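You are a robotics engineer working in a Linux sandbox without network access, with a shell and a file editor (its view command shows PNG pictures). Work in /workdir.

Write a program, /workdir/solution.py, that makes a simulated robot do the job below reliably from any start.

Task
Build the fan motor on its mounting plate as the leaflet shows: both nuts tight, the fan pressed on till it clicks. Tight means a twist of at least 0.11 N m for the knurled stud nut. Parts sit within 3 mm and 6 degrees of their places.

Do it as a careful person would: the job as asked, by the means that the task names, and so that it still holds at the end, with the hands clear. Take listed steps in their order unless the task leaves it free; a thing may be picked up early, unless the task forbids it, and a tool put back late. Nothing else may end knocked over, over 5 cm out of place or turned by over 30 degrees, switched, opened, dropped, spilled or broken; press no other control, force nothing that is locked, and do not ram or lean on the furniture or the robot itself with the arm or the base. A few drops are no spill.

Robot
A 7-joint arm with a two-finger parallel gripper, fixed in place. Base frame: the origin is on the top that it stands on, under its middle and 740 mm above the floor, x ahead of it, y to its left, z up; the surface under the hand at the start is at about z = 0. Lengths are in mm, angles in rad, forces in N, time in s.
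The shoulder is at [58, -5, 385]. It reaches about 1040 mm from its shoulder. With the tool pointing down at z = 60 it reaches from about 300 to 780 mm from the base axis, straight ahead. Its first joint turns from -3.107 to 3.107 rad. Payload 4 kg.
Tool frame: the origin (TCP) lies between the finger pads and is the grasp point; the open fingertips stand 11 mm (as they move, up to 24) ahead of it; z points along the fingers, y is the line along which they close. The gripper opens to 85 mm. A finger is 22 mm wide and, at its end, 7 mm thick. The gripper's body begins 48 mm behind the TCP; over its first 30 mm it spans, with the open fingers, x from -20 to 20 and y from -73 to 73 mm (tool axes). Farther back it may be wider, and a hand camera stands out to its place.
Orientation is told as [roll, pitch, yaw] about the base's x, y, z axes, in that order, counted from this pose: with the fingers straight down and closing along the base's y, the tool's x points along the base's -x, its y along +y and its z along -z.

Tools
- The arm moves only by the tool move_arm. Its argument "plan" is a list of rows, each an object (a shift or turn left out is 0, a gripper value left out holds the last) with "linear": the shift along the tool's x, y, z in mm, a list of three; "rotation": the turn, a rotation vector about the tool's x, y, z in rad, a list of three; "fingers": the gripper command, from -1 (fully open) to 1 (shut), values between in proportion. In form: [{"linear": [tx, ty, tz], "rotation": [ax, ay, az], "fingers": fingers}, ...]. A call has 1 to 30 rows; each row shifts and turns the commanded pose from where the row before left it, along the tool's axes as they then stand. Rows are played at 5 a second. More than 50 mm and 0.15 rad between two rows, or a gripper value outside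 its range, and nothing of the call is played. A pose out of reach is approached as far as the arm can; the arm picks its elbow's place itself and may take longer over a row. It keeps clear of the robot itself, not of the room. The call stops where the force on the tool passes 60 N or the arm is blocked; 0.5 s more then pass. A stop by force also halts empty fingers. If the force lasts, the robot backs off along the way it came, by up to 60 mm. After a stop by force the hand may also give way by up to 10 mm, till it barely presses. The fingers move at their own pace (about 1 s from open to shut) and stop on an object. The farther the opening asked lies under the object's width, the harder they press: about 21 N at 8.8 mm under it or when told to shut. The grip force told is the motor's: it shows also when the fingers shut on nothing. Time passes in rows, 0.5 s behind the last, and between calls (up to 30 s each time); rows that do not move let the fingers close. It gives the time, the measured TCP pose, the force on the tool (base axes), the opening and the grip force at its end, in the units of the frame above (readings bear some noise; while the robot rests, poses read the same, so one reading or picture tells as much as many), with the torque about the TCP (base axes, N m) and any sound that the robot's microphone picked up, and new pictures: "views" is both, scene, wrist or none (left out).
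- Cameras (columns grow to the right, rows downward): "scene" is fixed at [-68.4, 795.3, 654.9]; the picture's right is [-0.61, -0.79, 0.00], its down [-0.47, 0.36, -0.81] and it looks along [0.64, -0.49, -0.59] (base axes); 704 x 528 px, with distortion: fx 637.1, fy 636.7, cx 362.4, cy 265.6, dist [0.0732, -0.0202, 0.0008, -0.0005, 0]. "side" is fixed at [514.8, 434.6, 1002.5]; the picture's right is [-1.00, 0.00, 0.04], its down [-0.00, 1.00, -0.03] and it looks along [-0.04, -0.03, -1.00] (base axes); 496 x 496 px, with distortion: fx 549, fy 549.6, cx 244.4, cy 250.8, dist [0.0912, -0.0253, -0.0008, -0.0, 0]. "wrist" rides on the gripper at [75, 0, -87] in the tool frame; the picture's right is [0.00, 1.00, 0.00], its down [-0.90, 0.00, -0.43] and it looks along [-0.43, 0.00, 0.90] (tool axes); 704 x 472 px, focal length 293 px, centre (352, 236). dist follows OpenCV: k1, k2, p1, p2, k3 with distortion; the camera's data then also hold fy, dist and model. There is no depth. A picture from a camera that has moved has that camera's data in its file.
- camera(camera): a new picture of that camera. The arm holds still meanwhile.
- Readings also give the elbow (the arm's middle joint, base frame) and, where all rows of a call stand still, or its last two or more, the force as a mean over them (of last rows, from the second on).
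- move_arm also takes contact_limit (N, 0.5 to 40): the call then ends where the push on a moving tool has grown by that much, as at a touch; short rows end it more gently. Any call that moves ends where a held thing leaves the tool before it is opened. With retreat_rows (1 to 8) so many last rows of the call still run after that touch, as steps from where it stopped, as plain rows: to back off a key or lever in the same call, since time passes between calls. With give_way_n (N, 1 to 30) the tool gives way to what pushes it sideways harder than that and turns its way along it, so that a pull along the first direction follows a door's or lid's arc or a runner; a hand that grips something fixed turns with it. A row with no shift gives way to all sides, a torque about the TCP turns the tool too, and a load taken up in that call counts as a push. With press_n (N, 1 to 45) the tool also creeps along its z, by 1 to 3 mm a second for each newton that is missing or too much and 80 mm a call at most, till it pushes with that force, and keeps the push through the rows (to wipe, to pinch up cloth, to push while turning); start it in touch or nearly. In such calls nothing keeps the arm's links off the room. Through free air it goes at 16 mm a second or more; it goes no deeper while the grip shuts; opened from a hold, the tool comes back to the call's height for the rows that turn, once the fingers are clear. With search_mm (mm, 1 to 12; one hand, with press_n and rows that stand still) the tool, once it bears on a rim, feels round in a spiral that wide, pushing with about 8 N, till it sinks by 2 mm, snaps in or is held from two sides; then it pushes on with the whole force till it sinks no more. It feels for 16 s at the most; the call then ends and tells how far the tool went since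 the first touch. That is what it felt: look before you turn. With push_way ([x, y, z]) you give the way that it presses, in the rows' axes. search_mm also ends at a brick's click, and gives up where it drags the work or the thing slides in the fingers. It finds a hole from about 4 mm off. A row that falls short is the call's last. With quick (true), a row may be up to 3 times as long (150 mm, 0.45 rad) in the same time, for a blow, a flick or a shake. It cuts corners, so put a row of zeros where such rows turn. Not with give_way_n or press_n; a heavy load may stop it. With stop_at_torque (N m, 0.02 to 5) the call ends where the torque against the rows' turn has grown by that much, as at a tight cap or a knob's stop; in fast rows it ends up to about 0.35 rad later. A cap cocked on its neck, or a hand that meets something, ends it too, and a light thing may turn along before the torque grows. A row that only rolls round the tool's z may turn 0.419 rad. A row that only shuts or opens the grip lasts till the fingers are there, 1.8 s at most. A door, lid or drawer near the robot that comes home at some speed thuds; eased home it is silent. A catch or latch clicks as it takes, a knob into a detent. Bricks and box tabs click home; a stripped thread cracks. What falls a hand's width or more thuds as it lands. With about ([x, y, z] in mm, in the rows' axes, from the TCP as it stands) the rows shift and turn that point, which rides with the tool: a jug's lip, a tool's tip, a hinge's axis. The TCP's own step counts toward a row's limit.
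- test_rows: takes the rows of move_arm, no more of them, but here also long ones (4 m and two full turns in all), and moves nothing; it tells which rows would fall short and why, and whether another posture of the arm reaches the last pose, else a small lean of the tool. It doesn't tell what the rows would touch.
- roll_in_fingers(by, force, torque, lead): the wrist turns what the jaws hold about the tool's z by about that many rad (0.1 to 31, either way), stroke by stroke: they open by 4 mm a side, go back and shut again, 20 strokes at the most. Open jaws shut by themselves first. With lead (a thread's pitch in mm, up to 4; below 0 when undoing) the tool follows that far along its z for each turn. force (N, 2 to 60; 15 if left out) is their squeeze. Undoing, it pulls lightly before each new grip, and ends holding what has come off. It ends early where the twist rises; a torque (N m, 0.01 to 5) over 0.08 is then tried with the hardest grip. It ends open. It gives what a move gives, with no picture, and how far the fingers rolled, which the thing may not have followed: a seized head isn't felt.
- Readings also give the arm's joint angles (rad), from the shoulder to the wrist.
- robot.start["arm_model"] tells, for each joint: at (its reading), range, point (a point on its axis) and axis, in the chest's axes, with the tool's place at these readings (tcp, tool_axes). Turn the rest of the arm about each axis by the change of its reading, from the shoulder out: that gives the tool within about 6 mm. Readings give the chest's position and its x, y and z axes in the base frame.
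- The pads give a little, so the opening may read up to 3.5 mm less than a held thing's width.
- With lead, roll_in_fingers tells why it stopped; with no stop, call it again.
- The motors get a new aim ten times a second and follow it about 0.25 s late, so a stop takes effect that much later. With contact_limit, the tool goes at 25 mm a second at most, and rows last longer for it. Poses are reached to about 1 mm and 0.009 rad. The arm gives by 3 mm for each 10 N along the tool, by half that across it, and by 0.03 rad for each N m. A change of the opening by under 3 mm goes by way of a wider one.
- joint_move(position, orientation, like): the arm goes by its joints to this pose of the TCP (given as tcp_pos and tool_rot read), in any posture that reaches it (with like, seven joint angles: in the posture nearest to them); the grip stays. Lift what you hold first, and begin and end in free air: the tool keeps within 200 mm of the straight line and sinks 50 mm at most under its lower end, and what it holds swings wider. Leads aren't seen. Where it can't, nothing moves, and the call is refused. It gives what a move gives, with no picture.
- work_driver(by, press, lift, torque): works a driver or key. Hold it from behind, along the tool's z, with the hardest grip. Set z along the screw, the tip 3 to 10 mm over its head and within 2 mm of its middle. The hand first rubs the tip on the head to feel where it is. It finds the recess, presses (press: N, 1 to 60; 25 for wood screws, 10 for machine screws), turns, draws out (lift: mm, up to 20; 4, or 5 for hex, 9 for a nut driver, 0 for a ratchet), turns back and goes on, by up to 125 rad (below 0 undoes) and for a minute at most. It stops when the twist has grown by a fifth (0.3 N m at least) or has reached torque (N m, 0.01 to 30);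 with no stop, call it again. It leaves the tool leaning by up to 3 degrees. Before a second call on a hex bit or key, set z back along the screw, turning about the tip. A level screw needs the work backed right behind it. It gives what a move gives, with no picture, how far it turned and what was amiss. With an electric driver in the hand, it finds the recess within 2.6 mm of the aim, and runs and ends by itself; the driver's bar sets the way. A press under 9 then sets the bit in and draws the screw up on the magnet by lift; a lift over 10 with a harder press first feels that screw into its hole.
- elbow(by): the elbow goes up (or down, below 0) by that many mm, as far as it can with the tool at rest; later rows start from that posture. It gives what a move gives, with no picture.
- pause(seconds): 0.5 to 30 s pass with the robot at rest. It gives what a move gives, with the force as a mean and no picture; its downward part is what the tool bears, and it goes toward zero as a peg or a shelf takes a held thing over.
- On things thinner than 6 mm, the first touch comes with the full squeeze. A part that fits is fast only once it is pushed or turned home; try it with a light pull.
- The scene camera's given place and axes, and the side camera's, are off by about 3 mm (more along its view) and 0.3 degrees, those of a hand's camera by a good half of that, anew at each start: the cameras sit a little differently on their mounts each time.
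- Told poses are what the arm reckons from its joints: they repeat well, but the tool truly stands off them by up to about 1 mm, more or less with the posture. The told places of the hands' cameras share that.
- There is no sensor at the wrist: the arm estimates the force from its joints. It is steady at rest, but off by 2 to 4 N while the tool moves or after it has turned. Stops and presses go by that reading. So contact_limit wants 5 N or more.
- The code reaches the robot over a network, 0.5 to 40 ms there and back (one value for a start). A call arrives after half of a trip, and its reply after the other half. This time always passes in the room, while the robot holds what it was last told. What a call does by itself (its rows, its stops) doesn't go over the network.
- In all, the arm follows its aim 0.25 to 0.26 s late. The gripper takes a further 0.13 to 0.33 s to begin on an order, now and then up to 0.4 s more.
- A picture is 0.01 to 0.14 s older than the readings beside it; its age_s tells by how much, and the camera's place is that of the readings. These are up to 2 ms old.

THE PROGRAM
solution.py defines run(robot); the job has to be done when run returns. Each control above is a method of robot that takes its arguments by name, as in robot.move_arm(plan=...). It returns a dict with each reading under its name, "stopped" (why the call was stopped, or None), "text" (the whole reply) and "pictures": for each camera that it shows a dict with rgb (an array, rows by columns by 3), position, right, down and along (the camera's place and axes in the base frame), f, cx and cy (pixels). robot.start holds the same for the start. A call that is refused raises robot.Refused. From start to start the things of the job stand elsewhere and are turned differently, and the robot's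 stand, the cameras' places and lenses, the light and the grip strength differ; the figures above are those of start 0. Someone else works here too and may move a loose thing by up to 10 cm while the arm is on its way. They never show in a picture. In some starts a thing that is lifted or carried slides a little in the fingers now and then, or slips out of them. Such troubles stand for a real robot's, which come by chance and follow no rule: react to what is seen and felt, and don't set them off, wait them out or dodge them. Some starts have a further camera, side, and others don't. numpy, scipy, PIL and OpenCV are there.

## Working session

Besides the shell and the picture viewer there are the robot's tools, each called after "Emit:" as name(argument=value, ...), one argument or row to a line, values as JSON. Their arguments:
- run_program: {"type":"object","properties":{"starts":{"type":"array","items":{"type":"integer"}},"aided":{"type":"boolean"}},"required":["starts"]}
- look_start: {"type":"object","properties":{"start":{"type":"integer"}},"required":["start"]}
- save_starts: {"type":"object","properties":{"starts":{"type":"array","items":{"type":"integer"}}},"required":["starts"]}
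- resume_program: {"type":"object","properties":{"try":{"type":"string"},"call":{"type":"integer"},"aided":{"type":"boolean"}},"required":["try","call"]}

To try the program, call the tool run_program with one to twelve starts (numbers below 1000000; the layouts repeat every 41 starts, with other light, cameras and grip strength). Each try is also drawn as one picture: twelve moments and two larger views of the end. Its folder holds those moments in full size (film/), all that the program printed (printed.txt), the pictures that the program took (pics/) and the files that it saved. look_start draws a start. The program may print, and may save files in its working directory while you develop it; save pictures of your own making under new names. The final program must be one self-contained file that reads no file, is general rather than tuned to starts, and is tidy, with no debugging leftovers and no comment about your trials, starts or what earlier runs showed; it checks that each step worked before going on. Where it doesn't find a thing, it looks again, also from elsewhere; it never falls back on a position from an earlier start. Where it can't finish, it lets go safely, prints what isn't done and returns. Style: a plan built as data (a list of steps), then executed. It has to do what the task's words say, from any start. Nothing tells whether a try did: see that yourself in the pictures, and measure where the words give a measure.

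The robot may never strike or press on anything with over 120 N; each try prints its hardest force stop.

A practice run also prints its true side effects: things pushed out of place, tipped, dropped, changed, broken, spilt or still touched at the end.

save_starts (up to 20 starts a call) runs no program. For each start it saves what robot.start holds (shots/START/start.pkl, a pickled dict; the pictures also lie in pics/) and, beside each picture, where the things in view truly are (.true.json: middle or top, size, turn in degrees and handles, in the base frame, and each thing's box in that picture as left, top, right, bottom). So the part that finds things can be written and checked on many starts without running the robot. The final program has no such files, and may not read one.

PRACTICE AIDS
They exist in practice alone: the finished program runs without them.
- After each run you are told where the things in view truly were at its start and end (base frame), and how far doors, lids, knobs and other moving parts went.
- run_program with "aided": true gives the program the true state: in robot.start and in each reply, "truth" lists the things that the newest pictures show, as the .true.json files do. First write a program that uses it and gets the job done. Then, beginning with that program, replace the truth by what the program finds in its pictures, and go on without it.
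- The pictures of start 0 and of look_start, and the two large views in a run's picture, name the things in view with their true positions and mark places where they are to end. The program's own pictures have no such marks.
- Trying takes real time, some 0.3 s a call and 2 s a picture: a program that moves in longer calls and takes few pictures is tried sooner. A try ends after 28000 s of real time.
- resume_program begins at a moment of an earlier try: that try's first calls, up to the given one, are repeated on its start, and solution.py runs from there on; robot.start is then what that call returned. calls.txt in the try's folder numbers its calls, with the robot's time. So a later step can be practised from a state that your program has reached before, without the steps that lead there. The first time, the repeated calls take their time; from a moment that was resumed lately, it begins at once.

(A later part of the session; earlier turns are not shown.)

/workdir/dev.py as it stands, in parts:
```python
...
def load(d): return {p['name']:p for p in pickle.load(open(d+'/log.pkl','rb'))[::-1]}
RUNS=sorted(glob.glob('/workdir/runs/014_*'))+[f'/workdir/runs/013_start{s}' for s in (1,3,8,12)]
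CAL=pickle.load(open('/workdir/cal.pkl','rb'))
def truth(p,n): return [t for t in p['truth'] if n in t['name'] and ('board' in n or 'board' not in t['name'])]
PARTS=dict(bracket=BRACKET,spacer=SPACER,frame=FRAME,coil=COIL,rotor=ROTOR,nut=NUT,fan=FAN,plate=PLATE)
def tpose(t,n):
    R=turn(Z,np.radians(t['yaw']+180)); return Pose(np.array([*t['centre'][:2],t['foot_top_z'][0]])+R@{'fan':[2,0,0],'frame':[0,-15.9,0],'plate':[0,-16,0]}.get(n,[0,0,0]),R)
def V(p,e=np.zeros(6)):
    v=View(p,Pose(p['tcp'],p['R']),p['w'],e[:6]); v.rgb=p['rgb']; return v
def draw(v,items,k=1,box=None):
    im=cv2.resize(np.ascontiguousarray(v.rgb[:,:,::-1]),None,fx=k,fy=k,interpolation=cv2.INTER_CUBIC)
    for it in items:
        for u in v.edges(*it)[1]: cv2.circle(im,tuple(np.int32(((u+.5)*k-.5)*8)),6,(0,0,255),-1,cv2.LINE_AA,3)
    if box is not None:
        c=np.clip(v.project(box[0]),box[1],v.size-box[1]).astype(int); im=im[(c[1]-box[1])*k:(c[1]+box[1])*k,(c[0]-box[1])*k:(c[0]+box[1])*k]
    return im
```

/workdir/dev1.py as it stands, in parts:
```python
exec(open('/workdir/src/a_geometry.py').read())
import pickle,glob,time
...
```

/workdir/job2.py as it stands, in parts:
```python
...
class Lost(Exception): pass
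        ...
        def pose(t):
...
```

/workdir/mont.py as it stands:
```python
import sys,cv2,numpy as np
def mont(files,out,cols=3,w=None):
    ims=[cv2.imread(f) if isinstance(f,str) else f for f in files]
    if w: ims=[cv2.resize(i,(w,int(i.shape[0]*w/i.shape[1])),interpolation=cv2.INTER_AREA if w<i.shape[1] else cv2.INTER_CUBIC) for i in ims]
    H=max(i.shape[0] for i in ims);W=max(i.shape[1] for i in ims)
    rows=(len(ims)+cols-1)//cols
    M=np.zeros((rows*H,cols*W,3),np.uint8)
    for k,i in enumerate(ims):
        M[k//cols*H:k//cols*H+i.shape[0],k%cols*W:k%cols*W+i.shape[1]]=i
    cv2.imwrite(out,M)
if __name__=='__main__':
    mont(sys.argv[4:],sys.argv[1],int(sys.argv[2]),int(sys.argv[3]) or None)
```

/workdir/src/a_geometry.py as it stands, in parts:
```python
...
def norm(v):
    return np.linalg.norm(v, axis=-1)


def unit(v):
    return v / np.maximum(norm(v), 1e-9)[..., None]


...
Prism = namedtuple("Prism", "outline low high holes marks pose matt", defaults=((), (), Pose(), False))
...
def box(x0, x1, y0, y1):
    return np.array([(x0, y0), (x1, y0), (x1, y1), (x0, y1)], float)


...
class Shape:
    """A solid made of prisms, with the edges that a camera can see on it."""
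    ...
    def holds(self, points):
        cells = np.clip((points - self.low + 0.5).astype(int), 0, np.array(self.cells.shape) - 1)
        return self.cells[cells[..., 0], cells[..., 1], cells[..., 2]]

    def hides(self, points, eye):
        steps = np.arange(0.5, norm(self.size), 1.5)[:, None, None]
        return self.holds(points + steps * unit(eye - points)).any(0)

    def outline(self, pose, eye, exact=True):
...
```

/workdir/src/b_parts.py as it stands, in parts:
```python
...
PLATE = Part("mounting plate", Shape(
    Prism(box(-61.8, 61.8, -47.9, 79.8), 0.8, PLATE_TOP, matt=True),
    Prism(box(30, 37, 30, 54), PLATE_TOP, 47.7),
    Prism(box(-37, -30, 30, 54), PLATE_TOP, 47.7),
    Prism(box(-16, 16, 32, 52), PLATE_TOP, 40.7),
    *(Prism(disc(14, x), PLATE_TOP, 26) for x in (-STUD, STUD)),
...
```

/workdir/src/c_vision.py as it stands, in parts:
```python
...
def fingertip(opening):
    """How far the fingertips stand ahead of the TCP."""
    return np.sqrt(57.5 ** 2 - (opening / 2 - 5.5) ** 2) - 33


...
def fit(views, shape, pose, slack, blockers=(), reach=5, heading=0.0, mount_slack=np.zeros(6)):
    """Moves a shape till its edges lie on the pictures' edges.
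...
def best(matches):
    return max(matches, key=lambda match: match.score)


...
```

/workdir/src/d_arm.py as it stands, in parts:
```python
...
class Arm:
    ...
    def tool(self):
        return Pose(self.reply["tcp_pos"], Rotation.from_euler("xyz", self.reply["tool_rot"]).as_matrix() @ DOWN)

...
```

Emit:
run_program(
  starts=[15,16,17,18,19,20],
  aided=true,
)

```text
start 15: the program ran to its end; ended at 185 s after 123 calls; force stops 0; side effects: none; picture: runs/015_start15/film.png
truly, at the start (base frame, mm): bearing bracket middle [696.0, 374.0, 19.0], turned 178.0 degrees; bearing bracket middle [592.0, 378.0, 19.0], turned 178.0 degrees; stud spacer middle [291.0, 262.0, 15.0], turned 170.0 degrees; stud spacer middle [249.0, 269.0, 15.0], turned 170.0 degrees; stud spacer middle [299.0, 309.0, 15.0], turned 170.0 degrees; stud spacer middle [257.0, 316.0, 15.0], turned 170.0 degrees; laminated motor frame middle [691.0, 284.0, 17.0], turned 178.0 degrees; field coil middle [591.0, 287.0, 24.0], turned -176.0 degrees; rotor middle [173.0, 393.0, 63.0], turned 170.0 degrees; knurled stud nut middle [299.0, 369.0, 14.0], turned 170.0 degrees; knurled stud nut middle [247.0, 378.0, 14.0], turned 170.0 degrees; fan middle [166.0, 305.0, 21.0], turned 170.0 degrees; motor mounting plate middle [440.0, 320.0, 52.0], turned 180.0 degrees; rotor board middle [221.0, 330.0, 12.0], turned 170.0 degrees; motor leaflet middle [429.0, 62.0, 133.0], turned 177.0 degrees; core board middle [642.0, 320.0, 8.0], turned 178.0 degrees
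truly, at the end (base frame, mm): bearing bracket middle [696.0, 374.0, 19.0], turned 178.0 degrees; bearing bracket middle [440.0, 304.0, 30.0], turned 180.0 degrees; stud spacer middle [412.0, 303.0, 41.0], turned 170.0 degrees; stud spacer middle [469.0, 303.0, 41.0], turned 170.0 degrees; stud spacer middle [299.0, 309.0, 15.0], turned 170.0 degrees; stud spacer middle [257.0, 316.0, 15.0], turned 170.0 degrees; laminated motor frame middle [440.0, 319.0, 57.0], turned -180.0 degrees; field coil middle [638.0, 347.0, 24.0], turned 163.0 degrees; rotor middle [173.0, 393.0, 63.0], turned 170.0 degrees; knurled stud nut middle [299.0, 369.0, 14.0], turned 170.0 degrees; knurled stud nut middle [247.0, 378.0, 14.0], turned 170.0 degrees; fan middle [166.0, 305.0, 21.0], turned 170.0 degrees; core board middle [642.0, 320.0, 8.0], turned 178.0 degrees; motor mounting plate middle [440.0, 320.0, 52.0], turned 180.0 degrees; motor leaflet middle [429.0, 62.0, 133.0], turned 177.0 degrees; rotor board middle [221.0, 330.0, 12.0], turned 170.0 degrees
 cal True [-1.3 -0.3  2. ]
35 0bracket A0.80(0.7 -0.9 0.0) H0.25(0.8 -0.3 -0.1)s0.0 P0.66(0.6 -1.7 F1 -0.0 P0.74(0.2 -1.6 S0.91 -0.3
80 1spacer A0.69(0.8 -0.9 0.0) H0.35(0.2 -0.0 -0.0)s0.0 P0.79(0.1 -1.6 F1 -0.1 P0.79(0.3 -1.7 S0.64 -1.5
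112 2spacer A0.81(-0.0 -0.8 0.0) H0.35(-0.0 0.4 1.2)s-0.6 P0.76(0.6 -1.5 F1 0.8 P0.70(0.8 -1.6 S0.65 0.2
142 3frame A0.79(0.1 -0.5 0.0) H0.41(1.1 -0.0 -0.5)s0.5 P0.53(0.7 -1.8 F1 -0.7 P0.59(0.7 -1.6 S0.86 -0.8
4, in insert
    arm.go(at(SHAFT_TOP + 14))
    ~~~~~~^^^^^^^^^^^^^^^^^^^^
  File "solution.py", line 555, in go
    if self.move(target, opening=opening) or norm(self.tool.pos - target.pos) > 6:
       ~~~~~~~~~^^^^^^^^^^^^^^^^^^^^^^^^^
  File "solution.py", line 551, in move
    return any(self.play(rows[i:i + 30], **options) for i in range(0, len(rows), 30))
  File "solution.py", line 551, in <genexpr>
    return any(self.play(rows[i:i + 30], **options) for i in range(0, len(rows), 30))
               ~~~~~~~~~^^^^^^^^^^^^^^^^^^^^^^^^^^^
  File "solution.py", line 542, in play
    raise Dropped("the part slipped out of the fingers")
<run_path>.Dropped: the part slipped out of the fingers

173 4coil A0.71(0.2 -0.8 0.0)

start 16: the program ran to its end; ended at 198 s after 127 calls; force stops 0; side effects: motor coil is still touched; picture: runs/015_start16/film.png
truly, at the start (base frame, mm): bearing bracket middle [714.0, 362.0, 19.0], turned -173.0 degrees; bearing bracket middle [611.0, 350.0, 19.0], turned -173.0 degrees; stud spacer middle [313.0, 317.0, 15.0], turned -158.0 degrees; stud spacer middle [274.0, 301.0, 15.0], turned -158.0 degrees; stud spacer middle [296.0, 360.0, 15.0], turned -158.0 degrees; stud spacer middle [257.0, 345.0, 15.0], turned -158.0 degrees; laminated motor frame middle [723.0, 273.0, 17.0], turned -173.0 degrees; field coil middle [624.0, 260.0, 24.0], turned -167.0 degrees; rotor middle [145.0, 367.0, 63.0], turned -158.0 degrees; knurled stud nut middle [265.0, 412.0, 14.0], turned -158.0 degrees; knurled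 stud nut middle [216.0, 393.0, 14.0], turned -158.0 degrees; fan middle [184.0, 288.0, 21.0], turned -158.0 degrees; motor leaflet middle [468.0, 64.0, 133.0], turned 173.0 degrees
truly, at the end (base frame, mm): bearing bracket middle [714.0, 362.0, 19.0], turned -173.0 degrees; bearing bracket middle [441.0, 304.0, 30.0], turned 180.0 degrees; stud spacer middle [313.0, 317.0, 15.0], turned -158.0 degrees; stud spacer middle [469.0, 304.0, 41.0], turned -159.0 degrees; stud spacer middle [296.0, 360.0, 15.0], turned -158.0 degrees; stud spacer middle [412.0, 303.0, 41.0], turned -158.0 degrees; laminated motor frame middle [440.0, 320.0, 57.0], turned -179.0 degrees; field coil middle [442.0, 345.0, 75.0], turned 180.0 degrees; rotor middle [145.0, 367.0, 63.0], turned -158.0 degrees; knurled stud nut middle [265.0, 412.0, 14.0], turned -158.0 degrees; knurled stud nut middle [216.0, 393.0, 14.0], turned -158.0 degrees; fan middle [184.0, 288.0, 21.0], turned -158.0 degrees; motor mounting plate middle [440.0, 320.0, 52.0], turned -180.0 degrees; rotor board middle [219.0, 338.0, 12.0], turned -158.0 degrees; core board middle [669.0, 301.0, 8.0], turned -173.0 degrees; motor leaflet middle [468.0, 64.0, 133.0], turned 173.0 degrees
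 cal True [ 0.2  0.4 -1. ]
41 0bracket A0.77(0.2 -0.2 0.0) H0.34(0.1 1.4 0.8)s0.0 P0.74(1.1 -0.1 F1 0.1 P0.71(0.3 -0.3 S0.89 0.4
87 1spacer A0.72(0.5 0.8 0.0) H0.33(1.2 1.1 -5.1)s0.0 P0.79(0.3 -0.3 F1 0.2 P0.77(0.5 -0.1 S0.66 -1.0
118 2spacer A0.83(-0.1 0.5 0.0) H0.40(0.8 1.0 -4.2)s4.0 P0.79(1.0 -0.3 F0 -4.2 P0.68(0.6 -0.1 S0.74 -0.3
146 3frame A0.73(0.3 -0.2 0.0) H0.43(-0.0 1.2 0.7)s-0.9 P0.60(1.1 -0.0 F1 1.3 P0.61(0.8 -0.1 S0.73 -0.1
Traceback (most recent call last):
  File "solution.py", line 890, in run
    try: _run(_R(robot))
         ~~~~^^^^^^^^^^^
  File "solution.py", line 836, in run
    getattr(job, step.action)(step)
    ~~~~~~~~~~~~~~~~~~~~~~~~~^^^^^^
  File "solution.py", line 867, in g
    r=f(self,*a,**k)
  File "solution.py", line 792, in mount
    felt = self.insert(step)
  File "solution.py", line 867, in g
    r=f(self,*a,**k)
  File "solution.py", line 775, in insert
    raise Failure("stuck on the entry")
<run_path>.Failure: stuck on the entry

178 4coil A0.57(0.6 -0.2 -0.0) H0.46(0.9 1.0 -0.2)s-0.1 P0.65(1.3 -0.5

start 17: the program ran to its end; ended at 99 s after 56 calls; force stops 0; side effects: motor spacer is still touched; picture: runs/015_start17/film.png
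truly, at the start (base frame, mm): bearing bracket middle [747.0, 381.0, 19.0], turned 164.0 degrees; bearing bracket middle [647.0, 409.0, 19.0], turned 164.0 degrees; stud spacer middle [336.0, 257.0, 15.0], turned -177.0 degrees; stud spacer middle [294.0, 255.0, 15.0], turned -177.0 degrees; stud spacer middle [334.0, 304.0, 15.0], turned -177.0 degrees; stud spacer middle [292.0, 302.0, 15.0], turned -177.0 degrees; laminated motor frame middle [720.0, 295.0, 17.0], turned 164.0 degrees; field coil middle [624.0, 321.0, 24.0], turned 170.0 degrees; rotor middle [193.0, 359.0, 63.0], turned -177.0 degrees; knurled stud nut middle [321.0, 363.0, 14.0], turned -177.0 degrees; knurled stud nut middle [269.0, 361.0, 14.0], turned -177.0 degrees; fan middle [205.0, 271.0, 21.0], turned -177.0 degrees; rotor board middle [254.0, 308.0, 12.0], turned -177.0 degrees; motor mounting plate middle [440.0, 320.0, 52.0], turned 180.0 degrees; motor leaflet middle [469.0, 70.0, 133.0], turned -176.0 degrees
truly, at the end (base frame, mm): bearing bracket middle [747.0, 381.0, 19.0], turned 164.0 degrees; bearing bracket middle [440.0, 304.0, 30.0], turned 180.0 degrees; stud spacer middle [336.0, 257.0, 15.0], turned -177.0 degrees; stud spacer middle [470.0, 304.0, 109.0], turned -177.0 degrees; stud spacer middle [334.0, 304.0, 15.0], turned -177.0 degrees; stud spacer middle [292.0, 302.0, 15.0], turned -177.0 degrees; laminated motor frame middle [720.0, 295.0, 17.0], turned 164.0 degrees; field coil middle [624.0, 321.0, 24.0], turned 170.0 degrees; rotor middle [193.0, 359.0, 63.0], turned -177.0 degrees; knurled stud nut middle [321.0, 363.0, 14.0], turned -177.0 degrees; knurled stud nut middle [269.0, 361.0, 14.0], turned -177.0 degrees; fan middle [205.0, 271.0, 21.0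], turned -177.0 degrees; motor mounting plate middle [440.0, 320.0, 52.0], turned 180.0 degrees; motor leaflet middle [469.0, 70.0, 133.0], turned -176.0 degrees; core board middle [681.0, 341.0, 8.0], turned 164.0 degrees; rotor board middle [254.0, 308.0, 12.0], turned -177.0 degrees
 cal True [-1.  -2.4  1.5]
36 0bracket A0.76(-0.9 0.9 0.0) H0.58(-0.4 0.5 0.7)s-0.6 P0.64(-0.5 -0.3 F1 0.4 P0.77(-0.8 -0.1 S0.91 0.2
Traceback (most recent call last):
  File "solution.py", line 890, in run
    try: _run(_R(robot))
         ~~~~^^^^^^^^^^^
  File "solution.py", line 836, in run
    getattr(job, step.action)(step)
    ~~~~~~~~~~~~~~~~~~~~~~~~~^^^^^^
  File "solution.py", line 867, in g
    r=f(self,*a,**k)
  File "solution.py", line 792, in mount
    felt = self.insert(step)
  File "solution.py", line 867, in g
    r=f(self,*a,**k)
  File "solution.py", line 775, in insert
    raise Failure("stuck on the entry")
<run_path>.Failure: stuck on the entry

82 1spacer A0.80(-0.4 -0.1 0.0) H0.79(-0.5 0.6 0.3)s-0.9 P0.81(-0.5 0.0

start 18: the program ran to its end; ended at 325 s after 227 calls; force stops 0; side effects: motor bracket is still touched; motor bracket does not stay where it was left; picture: runs/015_start18/film.png
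truly, at the start (base frame, mm): bearing bracket middle [686.0, 361.0, 19.0], turned 177.0 degrees; bearing bracket middle [582.0, 366.0, 19.0], turned 177.0 degrees; stud spacer middle [305.0, 327.0, 15.0], turned -155.0 degrees; stud spacer middle [267.0, 310.0, 15.0], turned -155.0 degrees; stud spacer middle [285.0, 370.0, 15.0], turned -155.0 degrees; stud spacer middle [247.0, 352.0, 15.0], turned -155.0 degrees; laminated motor frame middle [679.0, 271.0, 17.0], turned 177.0 degrees; field coil middle [579.0, 275.0, 24.0], turned -177.0 degrees; rotor middle [134.0, 368.0, 63.0], turned -155.0 degrees; knurled stud nut middle [251.0, 420.0, 14.0], turned -155.0 degrees; knurled stud nut middle [204.0, 398.0, 14.0], turned -155.0 degrees; fan middle [178.0, 291.0, 21.0], turned -155.0 degrees; motor leaflet middle [427.0, 59.0, 133.0], turned 172.0 degrees; motor mounting plate middle [440.0, 320.0, 52.0], turned 180.0 degrees; core board middle [631.0, 307.0, 8.0], turned 177.0 degrees
truly, at the end (base frame, mm): bearing bracket middle [441.0, 303.0, 106.0], turned 180.0 degrees; bearing bracket middle [441.0, 304.0, 30.0], turned -180.0 degrees; stud spacer middle [469.0, 303.0, 73.0], turned -155.0 degrees; stud spacer middle [469.0, 303.0, 41.0], turned -155.0 degrees; stud spacer middle [411.0, 303.0, 73.0], turned -156.0 degrees; stud spacer middle [411.0, 304.0, 41.0], turned -147.0 degrees; laminated motor frame middle [440.0, 319.0, 57.0], turned -180.0 degrees; field coil middle [441.0, 345.0, 57.0], turned 180.0 degrees; rotor middle [441.0, 303.0, 73.0], turned -155.0 degrees; knurled stud nut middle [251.0, 420.0, 14.0], turned -155.0 degrees; knurled stud nut middle [204.0, 398.0, 14.0], turned -155.0 degrees; fan middle [178.0, 291.0, 21.0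], turned -155.0 degrees; motor mounting plate middle [440.0, 320.0, 52.0], turned 180.0 degrees; core board middle [631.0, 307.0, 8.0], turned 177.0 degrees; motor leaflet middle [427.0, 59.0, 133.0], turned 172.0 degrees; rotor board middle [209.0, 343.0, 12.0], turned -155.0 degrees
 cal True [-0.5  1.6 -2.9]
38 0bracket A0.81(-0.1 -1.0 0.0) H0.27(-0.1 0.3 -0.2)s0.0 P0.61(0.3 -1.4 F1 -0.0 P0.71(-0.1 -1.7 S0.90 0.1
82 1spacer A0.63(0.4 -0.8 0.0) H0.38(0.6 -0.2 -0.1)s0.2 P0.83(0.3 -1.5 F1 -0.2 P0.68(-0.2 -1.5 S0.71 -0.4
112 2spacer A0.71(-1.1 -1.0 0.0) H0.40(-1.6 -0.5 -10.2)s10.5 P0.77(0.4 -1.3 F0 -6.1 P0.66(0.6 -1.4 S0.75 -1.6
148 3frame A0.76(0.1 -1.0 0.0) H0.43(0.6 0.1 -1.2)s0.8 P0.61(0.7 -1.2 F1 -0.8 P0.63(0.4 -1.9 S0.81 -0.9
180 4coil A0.80(-0.4 -0.7 0.0) H0.51(-0.3 0.0 0.8)s-0.2 P0.70(0.7 -2.3 F1 1.2 P0.71(0.6 -2.0 S0.80 -0.8
210 5rotor A0.85(0.2 -1.1 -0.0) H0.33(0.3 -0.2 0.4)s0.0 P0.65(0.7 -2.1 F0 -0.2 P0.63(0.1 -2.0 S0.78 -0.5
245 6spacer A0.84(-0.2 -0.6 0.0) H0.35(0.0 0.2 -0.0)s0.0 P0.76(0.0 -1.7 F1 -0.2 P0.78(0.1 -1.8 S0.75 -1.5
274 7spacer A0.74(0.3 -1.3 0.0) H0.30(-0.1 -0.2 -0.6)s0.0 P0.66(0.8 -2.0 F1 -0.2 P0.60(1.4 -1.9 S0.70 -2.7
Traceback (most recent call last):
  File "solution.py", line 890, in run
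    try: _run(_R(robot))
         ~~~~^^^^^^^^^^^
  File "solution.py", line 836, in run
    getattr(job, step.action)(step)
    ~~~~~~~~~~~~~~~~~~~~~~~~~^^^^^^
  File "solution.py", line 867, in g
    r=f(self,*a,**k)
  File "solution.py", line 792, in mount
    felt = self.insert(step)
  File "solution.py", line 867, in g
    r=f(self,*a,**k)
  File "solution.py", line 775, in insert
    raise Failure("stuck on the entry")
<run_path>.Failure: stuck on the entry

302 8bracket A0.65(-0.9 -1.3 0.0) H0.25(-0.4 0.3 0.3)s0.0 P0.69(1.0 -2.1

start 19: the program ran to its end; ended at 203 s after 129 calls; force stops 0; side effects: motor coil is still touched; picture: runs/015_start19/film.png
truly, at the start (base frame, mm): bearing bracket middle [680.0, 405.0, 19.0], turned -161.0 degrees; bearing bracket middle [582.0, 371.0, 19.0], turned -161.0 degrees; stud spacer middle [304.0, 291.0, 15.0], turned -173.0 degrees; stud spacer middle [262.0, 286.0, 15.0], turned -173.0 degrees; stud spacer middle [298.0, 338.0, 15.0], turned -173.0 degrees; stud spacer middle [256.0, 332.0, 15.0], turned -173.0 degrees; laminated motor frame middle [708.0, 320.0, 17.0], turned -161.0 degrees; field coil middle [614.0, 286.0, 24.0], turned -155.0 degrees; rotor middle [153.0, 381.0, 63.0], turned -173.0 degrees; knurled stud nut middle [280.0, 396.0, 14.0], turned -173.0 degrees; knurled stud nut middle [229.0, 389.0, 14.0], turned -173.0 degrees; fan middle [172.0, 295.0, 21.0], turned -173.0 degrees; rotor board middle [217.0, 335.0, 12.0], turned -173.0 degrees; motor mounting plate middle [440.0, 320.0, 52.0], turned -180.0 degrees; motor leaflet middle [425.0, 100.0, 133.0], turned -179.0 degrees
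truly, at the end (base frame, mm): bearing bracket middle [680.0, 405.0, 19.0], turned -161.0 degrees; bearing bracket middle [441.0, 304.0, 30.0], turned -180.0 degrees; stud spacer middle [411.0, 304.0, 41.0], turned -172.0 degrees; stud spacer middle [469.0, 304.0, 41.0], turned -173.0 degrees; stud spacer middle [298.0, 338.0, 15.0], turned -173.0 degrees; stud spacer middle [256.0, 332.0, 15.0], turned -173.0 degrees; laminated motor frame middle [440.0, 320.0, 57.0], turned -180.0 degrees; field coil middle [439.0, 346.0, 75.0], turned 0.0 degrees; rotor middle [153.0, 381.0, 63.0], turned -173.0 degrees; knurled stud nut middle [280.0, 396.0, 14.0], turned -173.0 degrees; knurled stud nut middle [229.0, 389.0, 14.0], turned -173.0 degrees; fan middle [172.0, 295.0, 21.0], turned -173.0 degrees; motor mounting plate middle [440.0, 320.0, 52.0], turned -180.0 degrees; core board middle [650.0, 335.0, 8.0], turned -161.0 degrees; motor leaflet middle [425.0, 100.0, 133.0], turned -179.0 degrees; rotor board middle [218.0, 335.0, 12.0], turned -173.0 degrees
 cal True [0.4 1.  0.3]
35 0bracket A0.66(-0.8 -0.1 0.0) H0.34(-1.0 0.1 1.0)s0.0 P0.59(-0.5 -0.2 F1 0.1 P0.77(-0.8 -0.0 S0.90 0.5
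81 1spacer A0.60(-0.2 -0.1 0.0) H0.77(-0.3 -0.3 0.7)s-0.3 P0.86(-0.7 0.0 F1 0.3 P0.85(-1.0 0.3 S0.70 -0.1
111 2spacer A0.85(-0.8 0.7 0.0) H0.45(-0.8 0.8 -0.1)s-0.3 P0.72(-0.9 -0.5 F1 0.3 P0.72(-0.6 -0.2 S0.66 -0.7
140 3frame A0.86(-0.6 -0.3 0.0) H0.74(-1.2 0.2 0.5)s-0.2 P0.53(-0.4 0.5 F1 0.4 P0.61(-0.6 0.1 S0.89 -0.0
Traceback (most recent call last):
  File "solution.py", line 890, in run
    try: _run(_R(robot))
         ~~~~^^^^^^^^^^^
  File "solution.py", line 836, in run
    getattr(job, step.action)(step)
    ~~~~~~~~~~~~~~~~~~~~~~~~~^^^^^^
  File "solution.py", line 867, in g
    r=f(self,*a,**k)
  File "solution.py", line 792, in mount
    felt = self.insert(step)
  File "solution.py", line 867, in g
    r=f(self,*a,**k)
  File "solution.py", line 775, in insert
    raise Failure("stuck on the entry")
<run_path>.Failure: stuck on the entry

172 4coil A0.76(-1.1 0.4 0.0) H0.53(0.1 -0.0 -1.1)s1.2 P0.69(-0.5 -0.8

start 20: the program ran to its end; ended at 64 s after 32 calls; force stops 0; side effects: motor bracket is still touched; picture: runs/015_start20/film.png
truly, at the start (base frame, mm): bearing bracket middle [717.0, 366.0, 19.0], turned 173.0 degrees; bearing bracket middle [614.0, 379.0, 19.0], turned 173.0 degrees; stud spacer middle [293.0, 252.0, 15.0], turned 174.0 degrees; stud spacer middle [251.0, 256.0, 15.0], turned 174.0 degrees; stud spacer middle [297.0, 299.0, 15.0], turned 174.0 degrees; stud spacer middle [255.0, 303.0, 15.0], turned 174.0 degrees; laminated motor frame middle [704.0, 277.0, 17.0], turned 173.0 degrees; field coil middle [605.0, 289.0, 24.0], turned 179.0 degrees; rotor middle [166.0, 374.0, 63.0], turned 174.0 degrees; knurled stud nut middle [293.0, 359.0, 14.0], turned 174.0 degrees; knurled stud nut middle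 [241.0, 364.0, 14.0], turned 174.0 degrees; fan middle [165.0, 285.0, 21.0], turned 174.0 degrees; rotor board middle [218.0, 314.0, 12.0], turned 174.0 degrees
truly, at the end (base frame, mm): bearing bracket middle [717.0, 366.0, 19.0], turned 173.0 degrees; bearing bracket middle [441.0, 306.0, 107.0], turned -180.0 degrees; stud spacer middle [293.0, 252.0, 15.0], turned 174.0 degrees; stud spacer middle [251.0, 256.0, 15.0], turned 174.0 degrees; stud spacer middle [297.0, 299.0, 15.0], turned 174.0 degrees; stud spacer middle [255.0, 303.0, 15.0], turned 174.0 degrees; laminated motor frame middle [704.0, 277.0, 17.0], turned 173.0 degrees; field coil middle [605.0, 289.0, 24.0], turned 179.0 degrees; rotor middle [166.0, 374.0, 63.0], turned 174.0 degrees; knurled stud nut middle [293.0, 359.0, 14.0], turned 174.0 degrees; knurled stud nut middle [241.0, 364.0, 14.0], turned 174.0 degrees; fan middle [165.0, 285.0, 21.0], turned 174.0 degrees; motor mounting plate middle [440.0, 320.0, 52.0], turned 180.0 degrees; motor leaflet middle [443.0, 83.0, 133.0], turned 179.0 degrees; core board middle [659.0, 317.0, 8.0], turned 173.0 degrees; rotor board middle [218.0, 314.0, 12.0], turned 174.0 degrees
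 cal True [ 0.7  2.1 -1. ]
Traceback (most recent call last):
  File "solution.py", line 890, in run
    try: _run(_R(robot))
         ~~~~^^^^^^^^^^^
  File "solution.py", line 836, in run
    getattr(job, step.action)(step)
    ~~~~~~~~~~~~~~~~~~~~~~~~~^^^^^^
  File "solution.py", line 867, in g
    r=f(self,*a,**k)
  File "solution.py", line 792, in mount
    felt = self.insert(step)
  File "solution.py", line 867, in g
    r=f(self,*a,**k)
  File "solution.py", line 775, in insert
    raise Failure("stuck on the entry")
<run_path>.Failure: stuck on the entry

34 0bracket A0.78(0.9 1.0 0.0) H0.23(-0.2 0.2 0.4)s0.0 P0.64(1.0 0.2
```

```bash
cd /workdir && for s in 16 17 18 19 20; do echo == $s; tail -n 6 runs/015_start$s/trace.txt | cut -c1-170; echo; done; cat > t5.py <<'E'
from dev import *
ims=[]
for s,n in ((20,'bracket'),(17,'spacer'),(18,'bracket'),(19,'coil')):
    p=pickle.load(open(f'runs/015_start{s}/log.pkl','rb'))[-1]; v=V(p,p['e']); part=PARTS[n]
    T=tpose(min(truth(p,n),key=lambda t:norm(t['centre']-p['tcp'])),n); T.pos[1]=p['tcp'][1]
    m=best(fit([v],part.shape,T+d,[2,2,.1,0,0,.02]) for d in (0*X,X,-X,Y,-Y))
    pl=fit([v],PLATE.shape,tpose(truth(p,'plate')[0],'plate'),[3,3,0,0,0,.02],[(part.shape,m.pose)])
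    print(s,m.score,m.pose.pos-p['tcp'],m.pose.pos,pl.pose.pos)
    ims.append(draw(v,[(part.shape,m.pose),(PLATE.shape,pl.pose,[(part.shape,m.pose)])],3,(m.pose.pos-[20,0,0],130)))
mont(ims,'v/a.png',2)
E
python3 t5.py
```

```text
== 16
122 191.3 8  [441.3, 346.4, 182.5] [-0.002, -0.005, -0.005] e [-0.1  0.   0. ] F [0.4, -0.4, -3.3] [-0.09, 0.26, -0.04] w 26.0 38.9 
123 192.1 1  [441.3, 346.1, 160.2] [-0.002, -0.004, -0.005] e [-0.1 -0.3 -0.3] F [-0.2, -1.5, -1.5] [-0.01, 0.28, -0.25] w 26.0 39.1 
124 pic 4coil_mount#24
125 192.9 1  [441.5, 346.1, 154.0] [0.0, -0.004, -0.005] e [-0.3  0.1 -0.4] F [0.0, -0.4, -2.4] [-0.13, 0.24, -0.11] w 26.0 38.5 
126 196.0 13 {'contact_limit': 10} [442.1, 345.9, 105.1] [-0.002, -0.005, -0.004] e [ 0.3 -0.1  0.7] F [-0.8, -0.1, -2.4] [0.11, -0.21, -0.09] w 26.0 38.9 
127 197.9 7  [442.0, 346.1, 101.0] [0.0, -0.009, -0.005] e [0.2 0.1 3.6] F [-1.2, -1.6, 2.0] [0.22, -0.17, -0.03] w 26.0 39.0 

== 17
51 94.4 7  [468.6, 305.2, 167.5] [-0.007, 0.002, 0.005] e [ 0.3  0.5 -0.2] F [1.1, -1.2, -0.3] [0.2, 0.34, -0.13] w 12.7 24.6 
52 95.1 1  [467.6, 305.7, 145.1] [-0.007, 0.004, 0.009] e [-0.7  1.  -0.6] F [0.3, -0.8, -0.2] [0.21, -0.07, -0.26] w 12.7 24.7 
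53 pic 1spacer_mount#12
54 96.0 1  [468.0, 305.1, 138.1] [-0.007, 0.004, 0.007] e [-0.6  0.3 -0.7] F [0.5, -0.8, 0.4] [0.13, -0.03, -0.26] w 12.7 24.8 
55 96.9 2 {'contact_limit': 10} [468.9, 304.4, 133.8] [-0.007, 0.004, 0.007] e [ 0.3 -0.4  0. ] F [-0.2, -0.5, -0.4] [0.22, 0.03, 0.15] w 12.7 24.7 
56 98.8 7  [469.3, 304.6, 129.7] [-0.007, 0.002, 0.007] e [ 0.7 -0.2  2.9] F [-0.4, -2.5, 5.7] [-0.04, 0.37, 0.11] w 12.7 25.0 

== 18
222 pic 8bracket_mount#40
223 318.4 1  [441.5, 303.1, 154.9] [-0.009, -0.023, -0.002] e [ 0.2  0.6 -0.9] F [-1.1, 2.1, -0.8] [-0.43, -0.22, -0.01] w 24.1 25.3 
224 319.4 2 {'contact_limit': 10} [441.3, 302.6, 150.5] [-0.009, -0.023, -0.002] e [ 0.   0.1 -0.3] F [1.5, -1.2, -0.2] [0.3, 0.23, -0.11] w 24.1 25.4 
225 321.3 7  [441.4, 302.5, 143.7] [-0.009, -0.023, -0.002] e [ 0.1 -0.  -0.1] F [1.2, -3.0, 0.9] [0.75, 0.07, 0.12] w 24.1 26.0 
226 322.6 4 {'contact_limit': 10} [441.7, 302.4, 128.5] [-0.009, -0.021, -0.002] e [ 0.4 -0.1 -0.3] F [1.1, 2.7, -2.1] [-0.43, 0.34, -0.04] w 24.1 25.8 
227 324.6 7  [441.1, 303.4, 124.3] [-0.007, -0.021, 0.0] e [-0.2  0.9  2.5] F [-1.3, 3.3, 3.2] [-0.53, 0.34, -0.02] w 24.1 25.8 

== 19
124 196.1 30  [439.7, 346.7, 181.6] [0.002, -0.005, 0.005] e [-0.2  0.1 -1.2] F [9.8, 0.8, 0.4] [-0.34, 1.11, -0.15] w 25.9 24.3 
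125 196.8 1  [439.6, 346.9, 160.9] [0.002, -0.003, 0.004] e [-0.3  0.3  0.1] F [8.6, 1.6, 0.3] [-0.42, 1.02, -0.14] w 25.9 25.0 
126 pic 4coil_mount#24
127 197.6 1  [440.0, 345.7, 155.0] [0.002, -0.003, 0.004] e [-0.1  0.  -1. ] F [9.5, 1.6, 1.2] [-0.35, 1.09, -0.07] w 25.9 24.7 
128 200.7 13 {'contact_limit': 10} [440.0, 345.9, 105.9] [0.0, -0.002, -0.004] e [-0.1  0.2 -0.1] F [-1.3, -0.6, -2.1] [0.03, -0.38, -0.05] w 25.9 24.6 
129 202.6 7  [440.3, 345.7, 101.8] [0.002, 0.002, -0.003] e [0.2 0.  2.8] F [-1.8, -1.8, 4.1] [0.1, -0.17, -0.01] w 25.9 25.1 

== 20
27 59.9 7  [441.3, 304.6, 161.6] [0.002, 0.002, 0.002] e [ 0.4 -0.2 -0.3] F [-0.8, 0.7, -0.8] [0.0, 0.1, -0.12] w 23.9 38.6 
28 60.8 1  [439.9, 305.2, 139.0] [0.0, 0.004, 0.003] e [-1.   0.4 -0.9] F [0.2, 0.5, -0.3] [-0.09, 0.15, -0.03] w 23.9 38.9 
29 pic 0bracket_mount#8
30 61.6 1  [441.7, 304.0, 133.7] [0.0, 0.004, 0.003] e [ 0.5 -0.7 -0.2] F [-2.0, -2.1, 0.8] [0.36, -0.06, 0.02] w 23.9 38.8 
31 62.5 2 {'contact_limit': 10} [441.5, 305.2, 128.7] [0.002, 0.004, 0.003] e [ 0.3  0.5 -0.2] F [1.3, 2.4, -1.5] [-0.35, 0.13, -0.08] w 23.9 38.8 
32 64.4 7  [441.5, 305.3, 124.8] [0.0, 0.0, 0.003] e [0.3 0.6 2.9] F [0.5, 0.8, 6.0] [-0.41, 0.05, -0.17] w 23.9 39.2 

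20 0.6837562195468444 [  0.21   1.15 -21.02] [440.11 306.35 117.98] [441.5  304.74   0.  ]
17 0.800501639703502 [  0.21  -0.12 -27.1 ] [467.81 305.58 118.  ] [439.59 304.51   0.  ]
18 0.6693598852695951 [  0.01  -1.13 -21.64] [441.91 301.27 139.96] [440.91 302.45   0.  ]
19 0.787455022119779 [ -1.48  -0.28 -42.88] [438.12 346.62 118.02] [439.42 303.71   0.  ]
```

View /workdir/v/a.png

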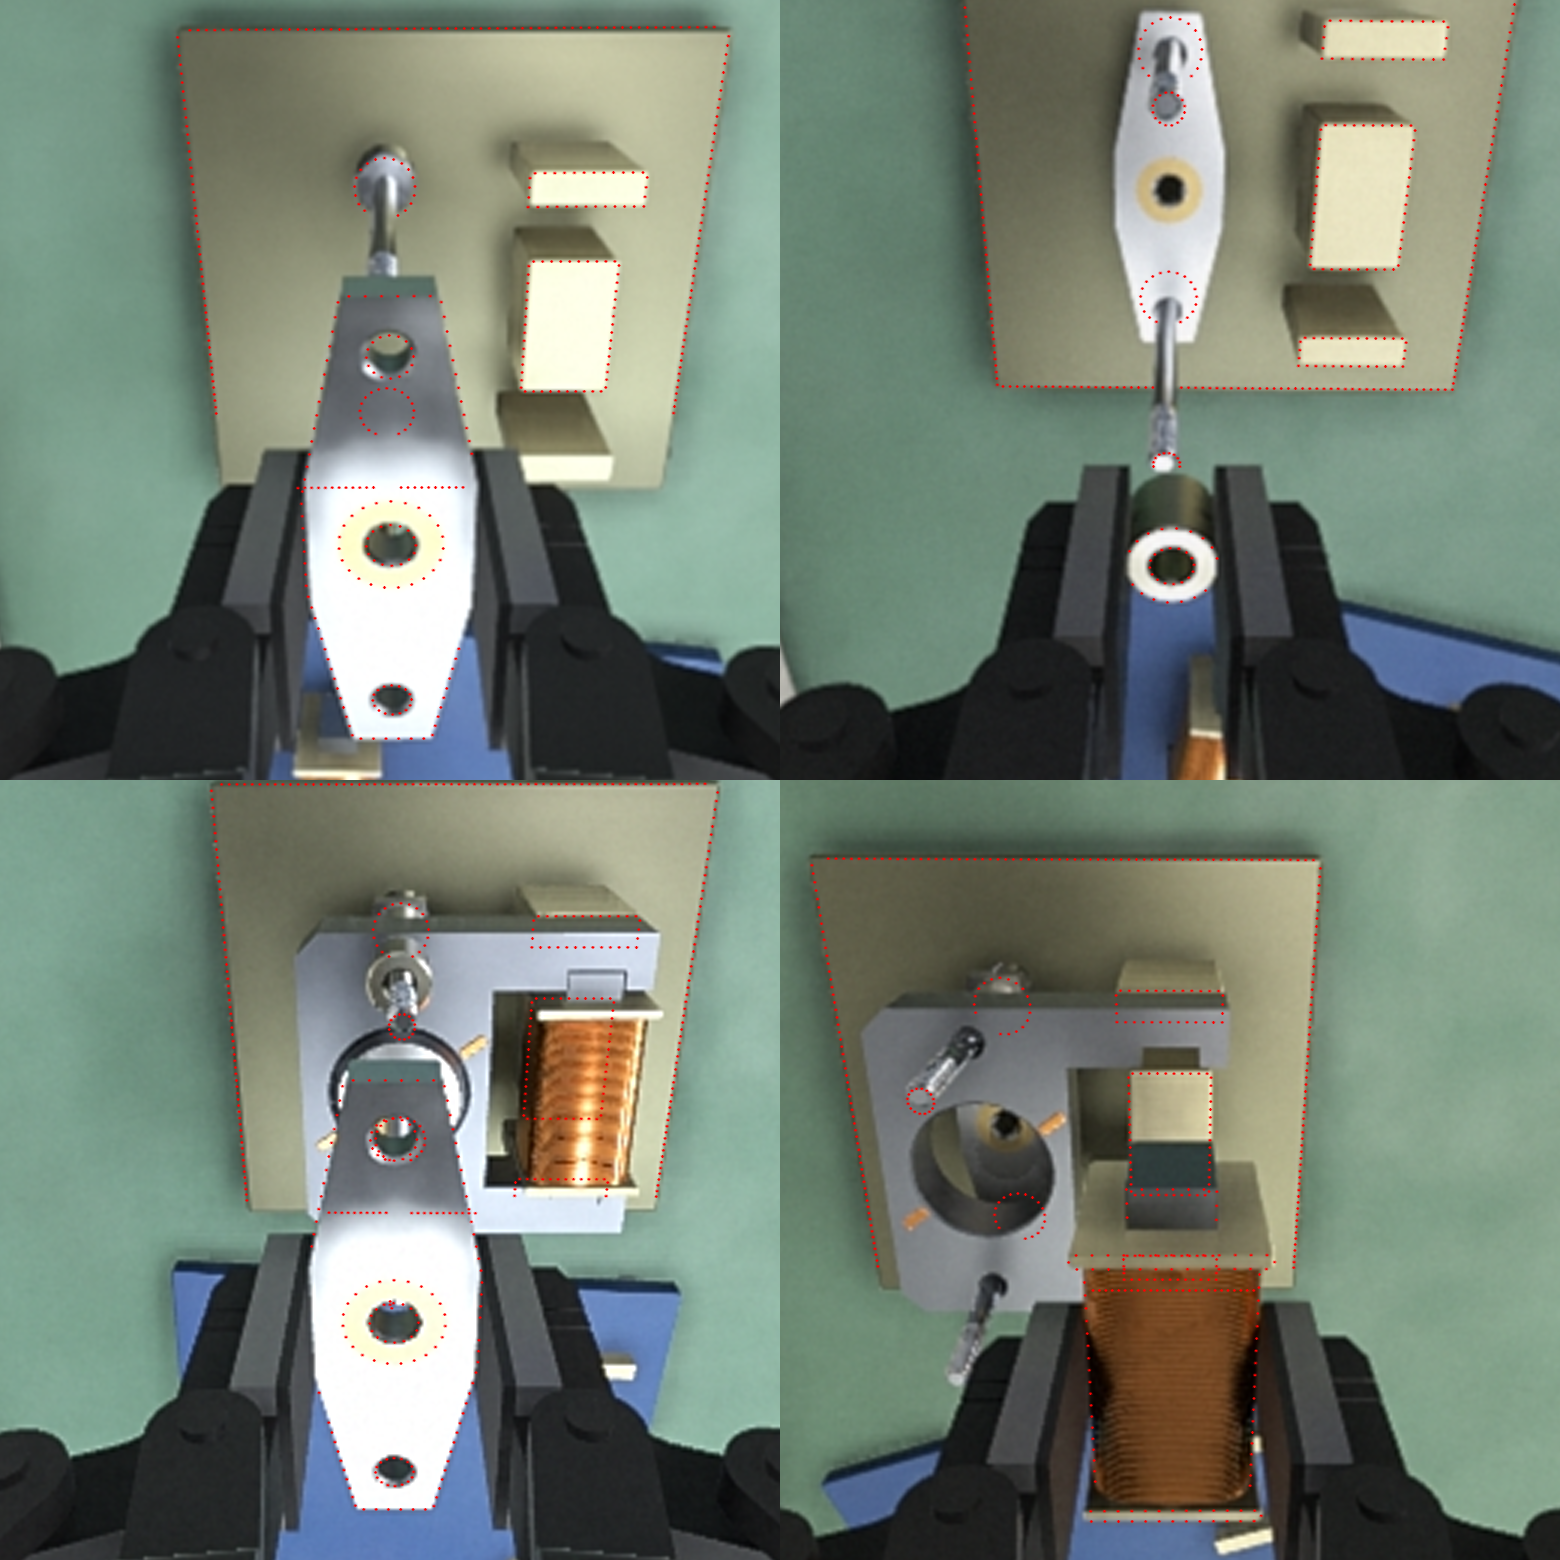

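```bash
cd /workdir && grep -h search runs/01[0-4]*/printed.txt | cut -c1-330 | head -5; cat > solution.py <<'E'
def run(robot):
    print(robot.start['tcp_pos'])
    robot.move_arm(plan=[{'linear':[0,0,-4.5]}])
    r=robot.move_arm(plan=[{}]*3,press_n=8,search_mm=3); print(r['text'])
E
```

```text
(no output)
```

Emit:
resume_program(
  try="015_start20",
  call=32,
)

```text
start 20: the program ran to its end; ended at 76 s after 2 calls; force stops 0; side effects: motor bracket is still touched; picture: runs/016_start20/film.png
truly, at the start (base frame, mm): bearing bracket middle [717.0, 366.0, 19.0], turned 173.0 degrees; bearing bracket middle [614.0, 379.0, 19.0], turned 173.0 degrees; stud spacer middle [293.0, 252.0, 15.0], turned 174.0 degrees; stud spacer middle [251.0, 256.0, 15.0], turned 174.0 degrees; stud spacer middle [297.0, 299.0, 15.0], turned 174.0 degrees; stud spacer middle [255.0, 303.0, 15.0], turned 174.0 degrees; laminated motor frame middle [704.0, 277.0, 17.0], turned 173.0 degrees; field coil middle [605.0, 289.0, 24.0], turned 179.0 degrees; rotor middle [166.0, 374.0, 63.0], turned 174.0 degrees; knurled stud nut middle [293.0, 359.0, 14.0], turned 174.0 degrees; knurled stud nut middle [241.0, 364.0, 14.0], turned 174.0 degrees; fan middle [165.0, 285.0, 21.0], turned 174.0 degrees; rotor board middle [218.0, 314.0, 12.0], turned 174.0 degrees
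truly, at the end (base frame, mm): bearing bracket middle [717.0, 366.0, 19.0], turned 173.0 degrees; bearing bracket middle [440.0, 304.0, 30.0], turned -180.0 degrees; stud spacer middle [293.0, 252.0, 15.0], turned 174.0 degrees; stud spacer middle [251.0, 256.0, 15.0], turned 174.0 degrees; stud spacer middle [297.0, 299.0, 15.0], turned 174.0 degrees; stud spacer middle [255.0, 303.0, 15.0], turned 174.0 degrees; laminated motor frame middle [704.0, 277.0, 17.0], turned 173.0 degrees; field coil middle [605.0, 289.0, 24.0], turned 179.0 degrees; rotor middle [166.0, 374.0, 63.0], turned 174.0 degrees; knurled stud nut middle [293.0, 359.0, 14.0], turned 174.0 degrees; knurled stud nut middle [241.0, 364.0, 14.0], turned 174.0 degrees; fan middle [165.0, 285.0, 21.0], turned 174.0 degrees; motor mounting plate middle [440.0, 320.0, 52.0], turned 180.0 degrees; motor leaflet middle [443.0, 83.0, 133.0], turned 179.0 degrees; core board middle [659.0, 317.0, 8.0], turned 173.0 degrees; rotor board middle [218.0, 314.0, 12.0], turned 174.0 degrees
[441.5, 305.5, 124.9]
clock: 75.6
tcp_pos: [440.5, 304.0, 47.5]
tool_rot: [0.0, 0.007, 0.0]
ft_force: [1.1, 1.5, 2.9]
mean force: [0.49, 1.2, 2.22]
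torque: [-0.44, 0.11, -0.08]
grip_width: 23.9
finger_force: 38.5
joint angles: [0.3, 1.056, -0.609, 1.691, 0.878, 0.698, 1.761]
elbow: [410.1, 100.9, 595.1]
joints allow a turn about the tool's z of: [6.283, -1.571]
the tool went since the first touch: [-0.8, -1.5, -77.3]
chest position: [-0.1, -0.1, 384.7]
chest axes: [[1.0, 0.0, 0.0], [0.0, 1.0, 0.0], [0.0, 0.0, 1.0]]
```

Emit:
resume_program(
  try="015_start16",
  call=127,
)

```text
start 16: the program ran to its end; ended at 205 s after 2 calls; force stops 0; side effects: motor coil is still touched; picture: runs/017_start16/film.png
truly, at the start (base frame, mm): bearing bracket middle [714.0, 362.0, 19.0], turned -173.0 degrees; bearing bracket middle [611.0, 350.0, 19.0], turned -173.0 degrees; stud spacer middle [313.0, 317.0, 15.0], turned -158.0 degrees; stud spacer middle [274.0, 301.0, 15.0], turned -158.0 degrees; stud spacer middle [296.0, 360.0, 15.0], turned -158.0 degrees; stud spacer middle [257.0, 345.0, 15.0], turned -158.0 degrees; laminated motor frame middle [723.0, 273.0, 17.0], turned -173.0 degrees; field coil middle [624.0, 260.0, 24.0], turned -167.0 degrees; rotor middle [145.0, 367.0, 63.0], turned -158.0 degrees; knurled stud nut middle [265.0, 412.0, 14.0], turned -158.0 degrees; knurled stud nut middle [216.0, 393.0, 14.0], turned -158.0 degrees; fan middle [184.0, 288.0, 21.0], turned -158.0 degrees; motor leaflet middle [468.0, 64.0, 133.0], turned 173.0 degrees
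truly, at the end (base frame, mm): bearing bracket middle [714.0, 362.0, 19.0], turned -173.0 degrees; bearing bracket middle [441.0, 304.0, 30.0], turned 180.0 degrees; stud spacer middle [313.0, 317.0, 15.0], turned -158.0 degrees; stud spacer middle [469.0, 303.0, 41.0], turned -159.0 degrees; stud spacer middle [296.0, 360.0, 15.0], turned -158.0 degrees; stud spacer middle [412.0, 303.0, 41.0], turned -158.0 degrees; laminated motor frame middle [440.0, 319.0, 57.0], turned -180.0 degrees; field coil middle [440.0, 345.0, 58.0], turned -180.0 degrees; rotor middle [145.0, 367.0, 63.0], turned -158.0 degrees; knurled stud nut middle [265.0, 412.0, 14.0], turned -158.0 degrees; knurled stud nut middle [216.0, 393.0, 14.0], turned -158.0 degrees; fan middle [184.0, 288.0, 21.0], turned -158.0 degrees; motor mounting plate middle [440.0, 320.0, 52.0], turned -180.0 degrees; rotor board middle [219.0, 338.0, 12.0], turned -158.0 degrees; core board middle [669.0, 301.0, 8.0], turned -173.0 degrees; motor leaflet middle [468.0, 64.0, 133.0], turned 173.0 degrees
[442.0, 345.9, 101.1]
clock: 204.8
tcp_pos: [440.6, 346.4, 84.0]
tool_rot: [-0.003, -0.007, 0.005]
ft_force: [0.2, 0.7, -2.2]
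mean force: [-0.87, -0.13, 3.12]
torque: [0.18, 0.06, -0.11]
grip_width: 26.0
finger_force: 39.0
joint angles: [0.372, 1.016, -0.639, 1.599, 0.794, 0.801, 1.787]
elbow: [393.9, 123.1, 610.1]
joints allow a turn about the tool's z of: [6.283, -1.571]
the tool went since the first touch: [-1.7, 0.3, -17.1]
chest position: [0.1, 0.1, 384.9]
chest axes: [[1.0, 0.0, 0.0], [0.0, 1.0, 0.0], [0.0, 0.0, 1.0]]
stopped in row 3: it sank and bears again, or is held from two sides; the commanded pose is now the measured one
```

```bash
cd /workdir && python3 - <<'E'
p='/workdir/src/a_geometry.py'; s=open(p).read()
s=s.replace('''        steps = np.arange(0.5, norm(self.size), 1.5)[:, None, None]
        return self.holds(points + steps * unit(eye - points)).any(0)
''','''        sight = unit(eye - points)
        nearest = ((self.middle - points) * sight).sum(1) - norm(self.size) / 2
        steps = np.maximum(nearest, 0.5) + np.arange(0, norm(self.size), 1.5)[:, None]
        return self.holds(points + steps[..., None] * sight).any(0)
''')
open(p,'w').write(s)
E
cat > t5.py <<'E'
from dev import *
tip=fingertip(85); print(tip)
F=Shape(*(Prism(box(-11,11,a,b),tip-25,tip,matt=True) for a,b in((42.55,50),(-50,-42.55))))
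ims=[]
for d in RUNS:
    L=load(d); M,pp,e=CAL[d]; out=[]
    for n in L:
        if n.startswith('plate') or 'board' in n:
            v=V(L[n],e); m=fit([v],F,v.tool,np.zeros(6),reach=6,mount_slack=[3,3,3,0,0,0]); out.append([m.score,*(v.tool.rot.T@v.told.rot@(v.mount_error-e[:6])[:3])])
    out=np.array(out); print(d[-7:],e[:3],e[3:6]*1000,out.mean(0),out.std(0))
    if len(ims)<4: ims+=[draw(v,[(F,v.tool)],5,(v.tool([0,s*45,0]),50)) for s in(-1,1)]
mont(ims,'v/a.png',4,400)
E
python3 t5.py
```

```text
11.014202253363628
start10 [ 0.07  0.61 -2.21] [-1.2  -1.79 -1.01] [0.64 0.02 0.02 1.51] [0.02 0.56 0.47 0.22]
start11 [ 0.94  0.59 -1.47] [-1.34 -1.13  2.66] [0.63 0.38 0.05 1.02] [0.01 0.49 0.47 0.1 ]
start13 [ 0.28  0.7  -4.33] [-0.37  1.27 -3.07] [ 0.67  0.9  -0.09  0.91] [0.04 0.74 0.33 0.19]
start14 [-0.91 -1.25 -4.08] [-1.    3.07 -2.81] [ 0.63 -0.3  -0.37  1.49] [0.01 0.42 0.79 0.06]
_start2 [ 0.78  0.23 -1.97] [ 1.36 -0.48  2.79] [ 0.63 -0.32  0.06  0.98] [0.03 1.06 0.53 0.12]
start29 [-0.44  0.34 -0.04] [ 1.54  0.76 -1.83] [ 0.6  -0.78  0.26  1.46] [0.02 0.48 0.46 0.08]
start34 [-0.03  0.36  1.69] [-0.75 -3.75 -1.77] [0.61 0.7  0.37 0.79] [0.02 0.72 0.67 0.09]
_start4 [ 0.55  0.62 -2.32] [-2.09 -0.19  1.91] [0.64 0.26 0.08 1.28] [0.01 0.28 0.41 0.25]
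_start5 [-0.01 -0.18 -1.33] [-2.27 -2.7  -2.51] [ 0.61 -0.07  0.17  1.04] [0.03 0.47 0.69 0.1 ]
_start6 [-0.88  1.52 -0.76] [ 2.5  -5.55 -3.93] [ 0.63  0.06 -0.28  1.25] [0.01 1.45 0.83 0.12]
_start7 [-1.68  0.47 -1.02] [2.7  4.99 2.51] [ 0.62  0.34 -0.01  1.04] [0.01 0.86 0.46 0.09]
_start9 [ 0.41  0.1  -2.33] [ 0.09  2.57 -1.49] [0.62 0.37 0.21 1.16] [0.01 0.87 0.53 0.08]
_start1 [-0.65  1.1  -2.15] [ 0.69  3.75 -1.04] [0.62 0.17 0.31 1.09] [0.07 1.25 0.4  0.2 ]
_start3 [-0.92 -0.07 -1.92] [ 5.9  -1.94 -0.77] [ 0.62 -0.55 -0.66  1.09] [0.02 0.63 0.63 0.24]
_start8 [0.56 0.16 0.34] [ 1.93  1.5  -2.07] [ 0.6  -0.64  0.16  1.72] [0.02 0.57 0.36 0.17]
start12 [-0.51  0.35 -4.47] [-1.6  -0.5  -2.27] [0.64 1.65 0.45 1.12] [0.02 0.41 0.72 0.12]
```

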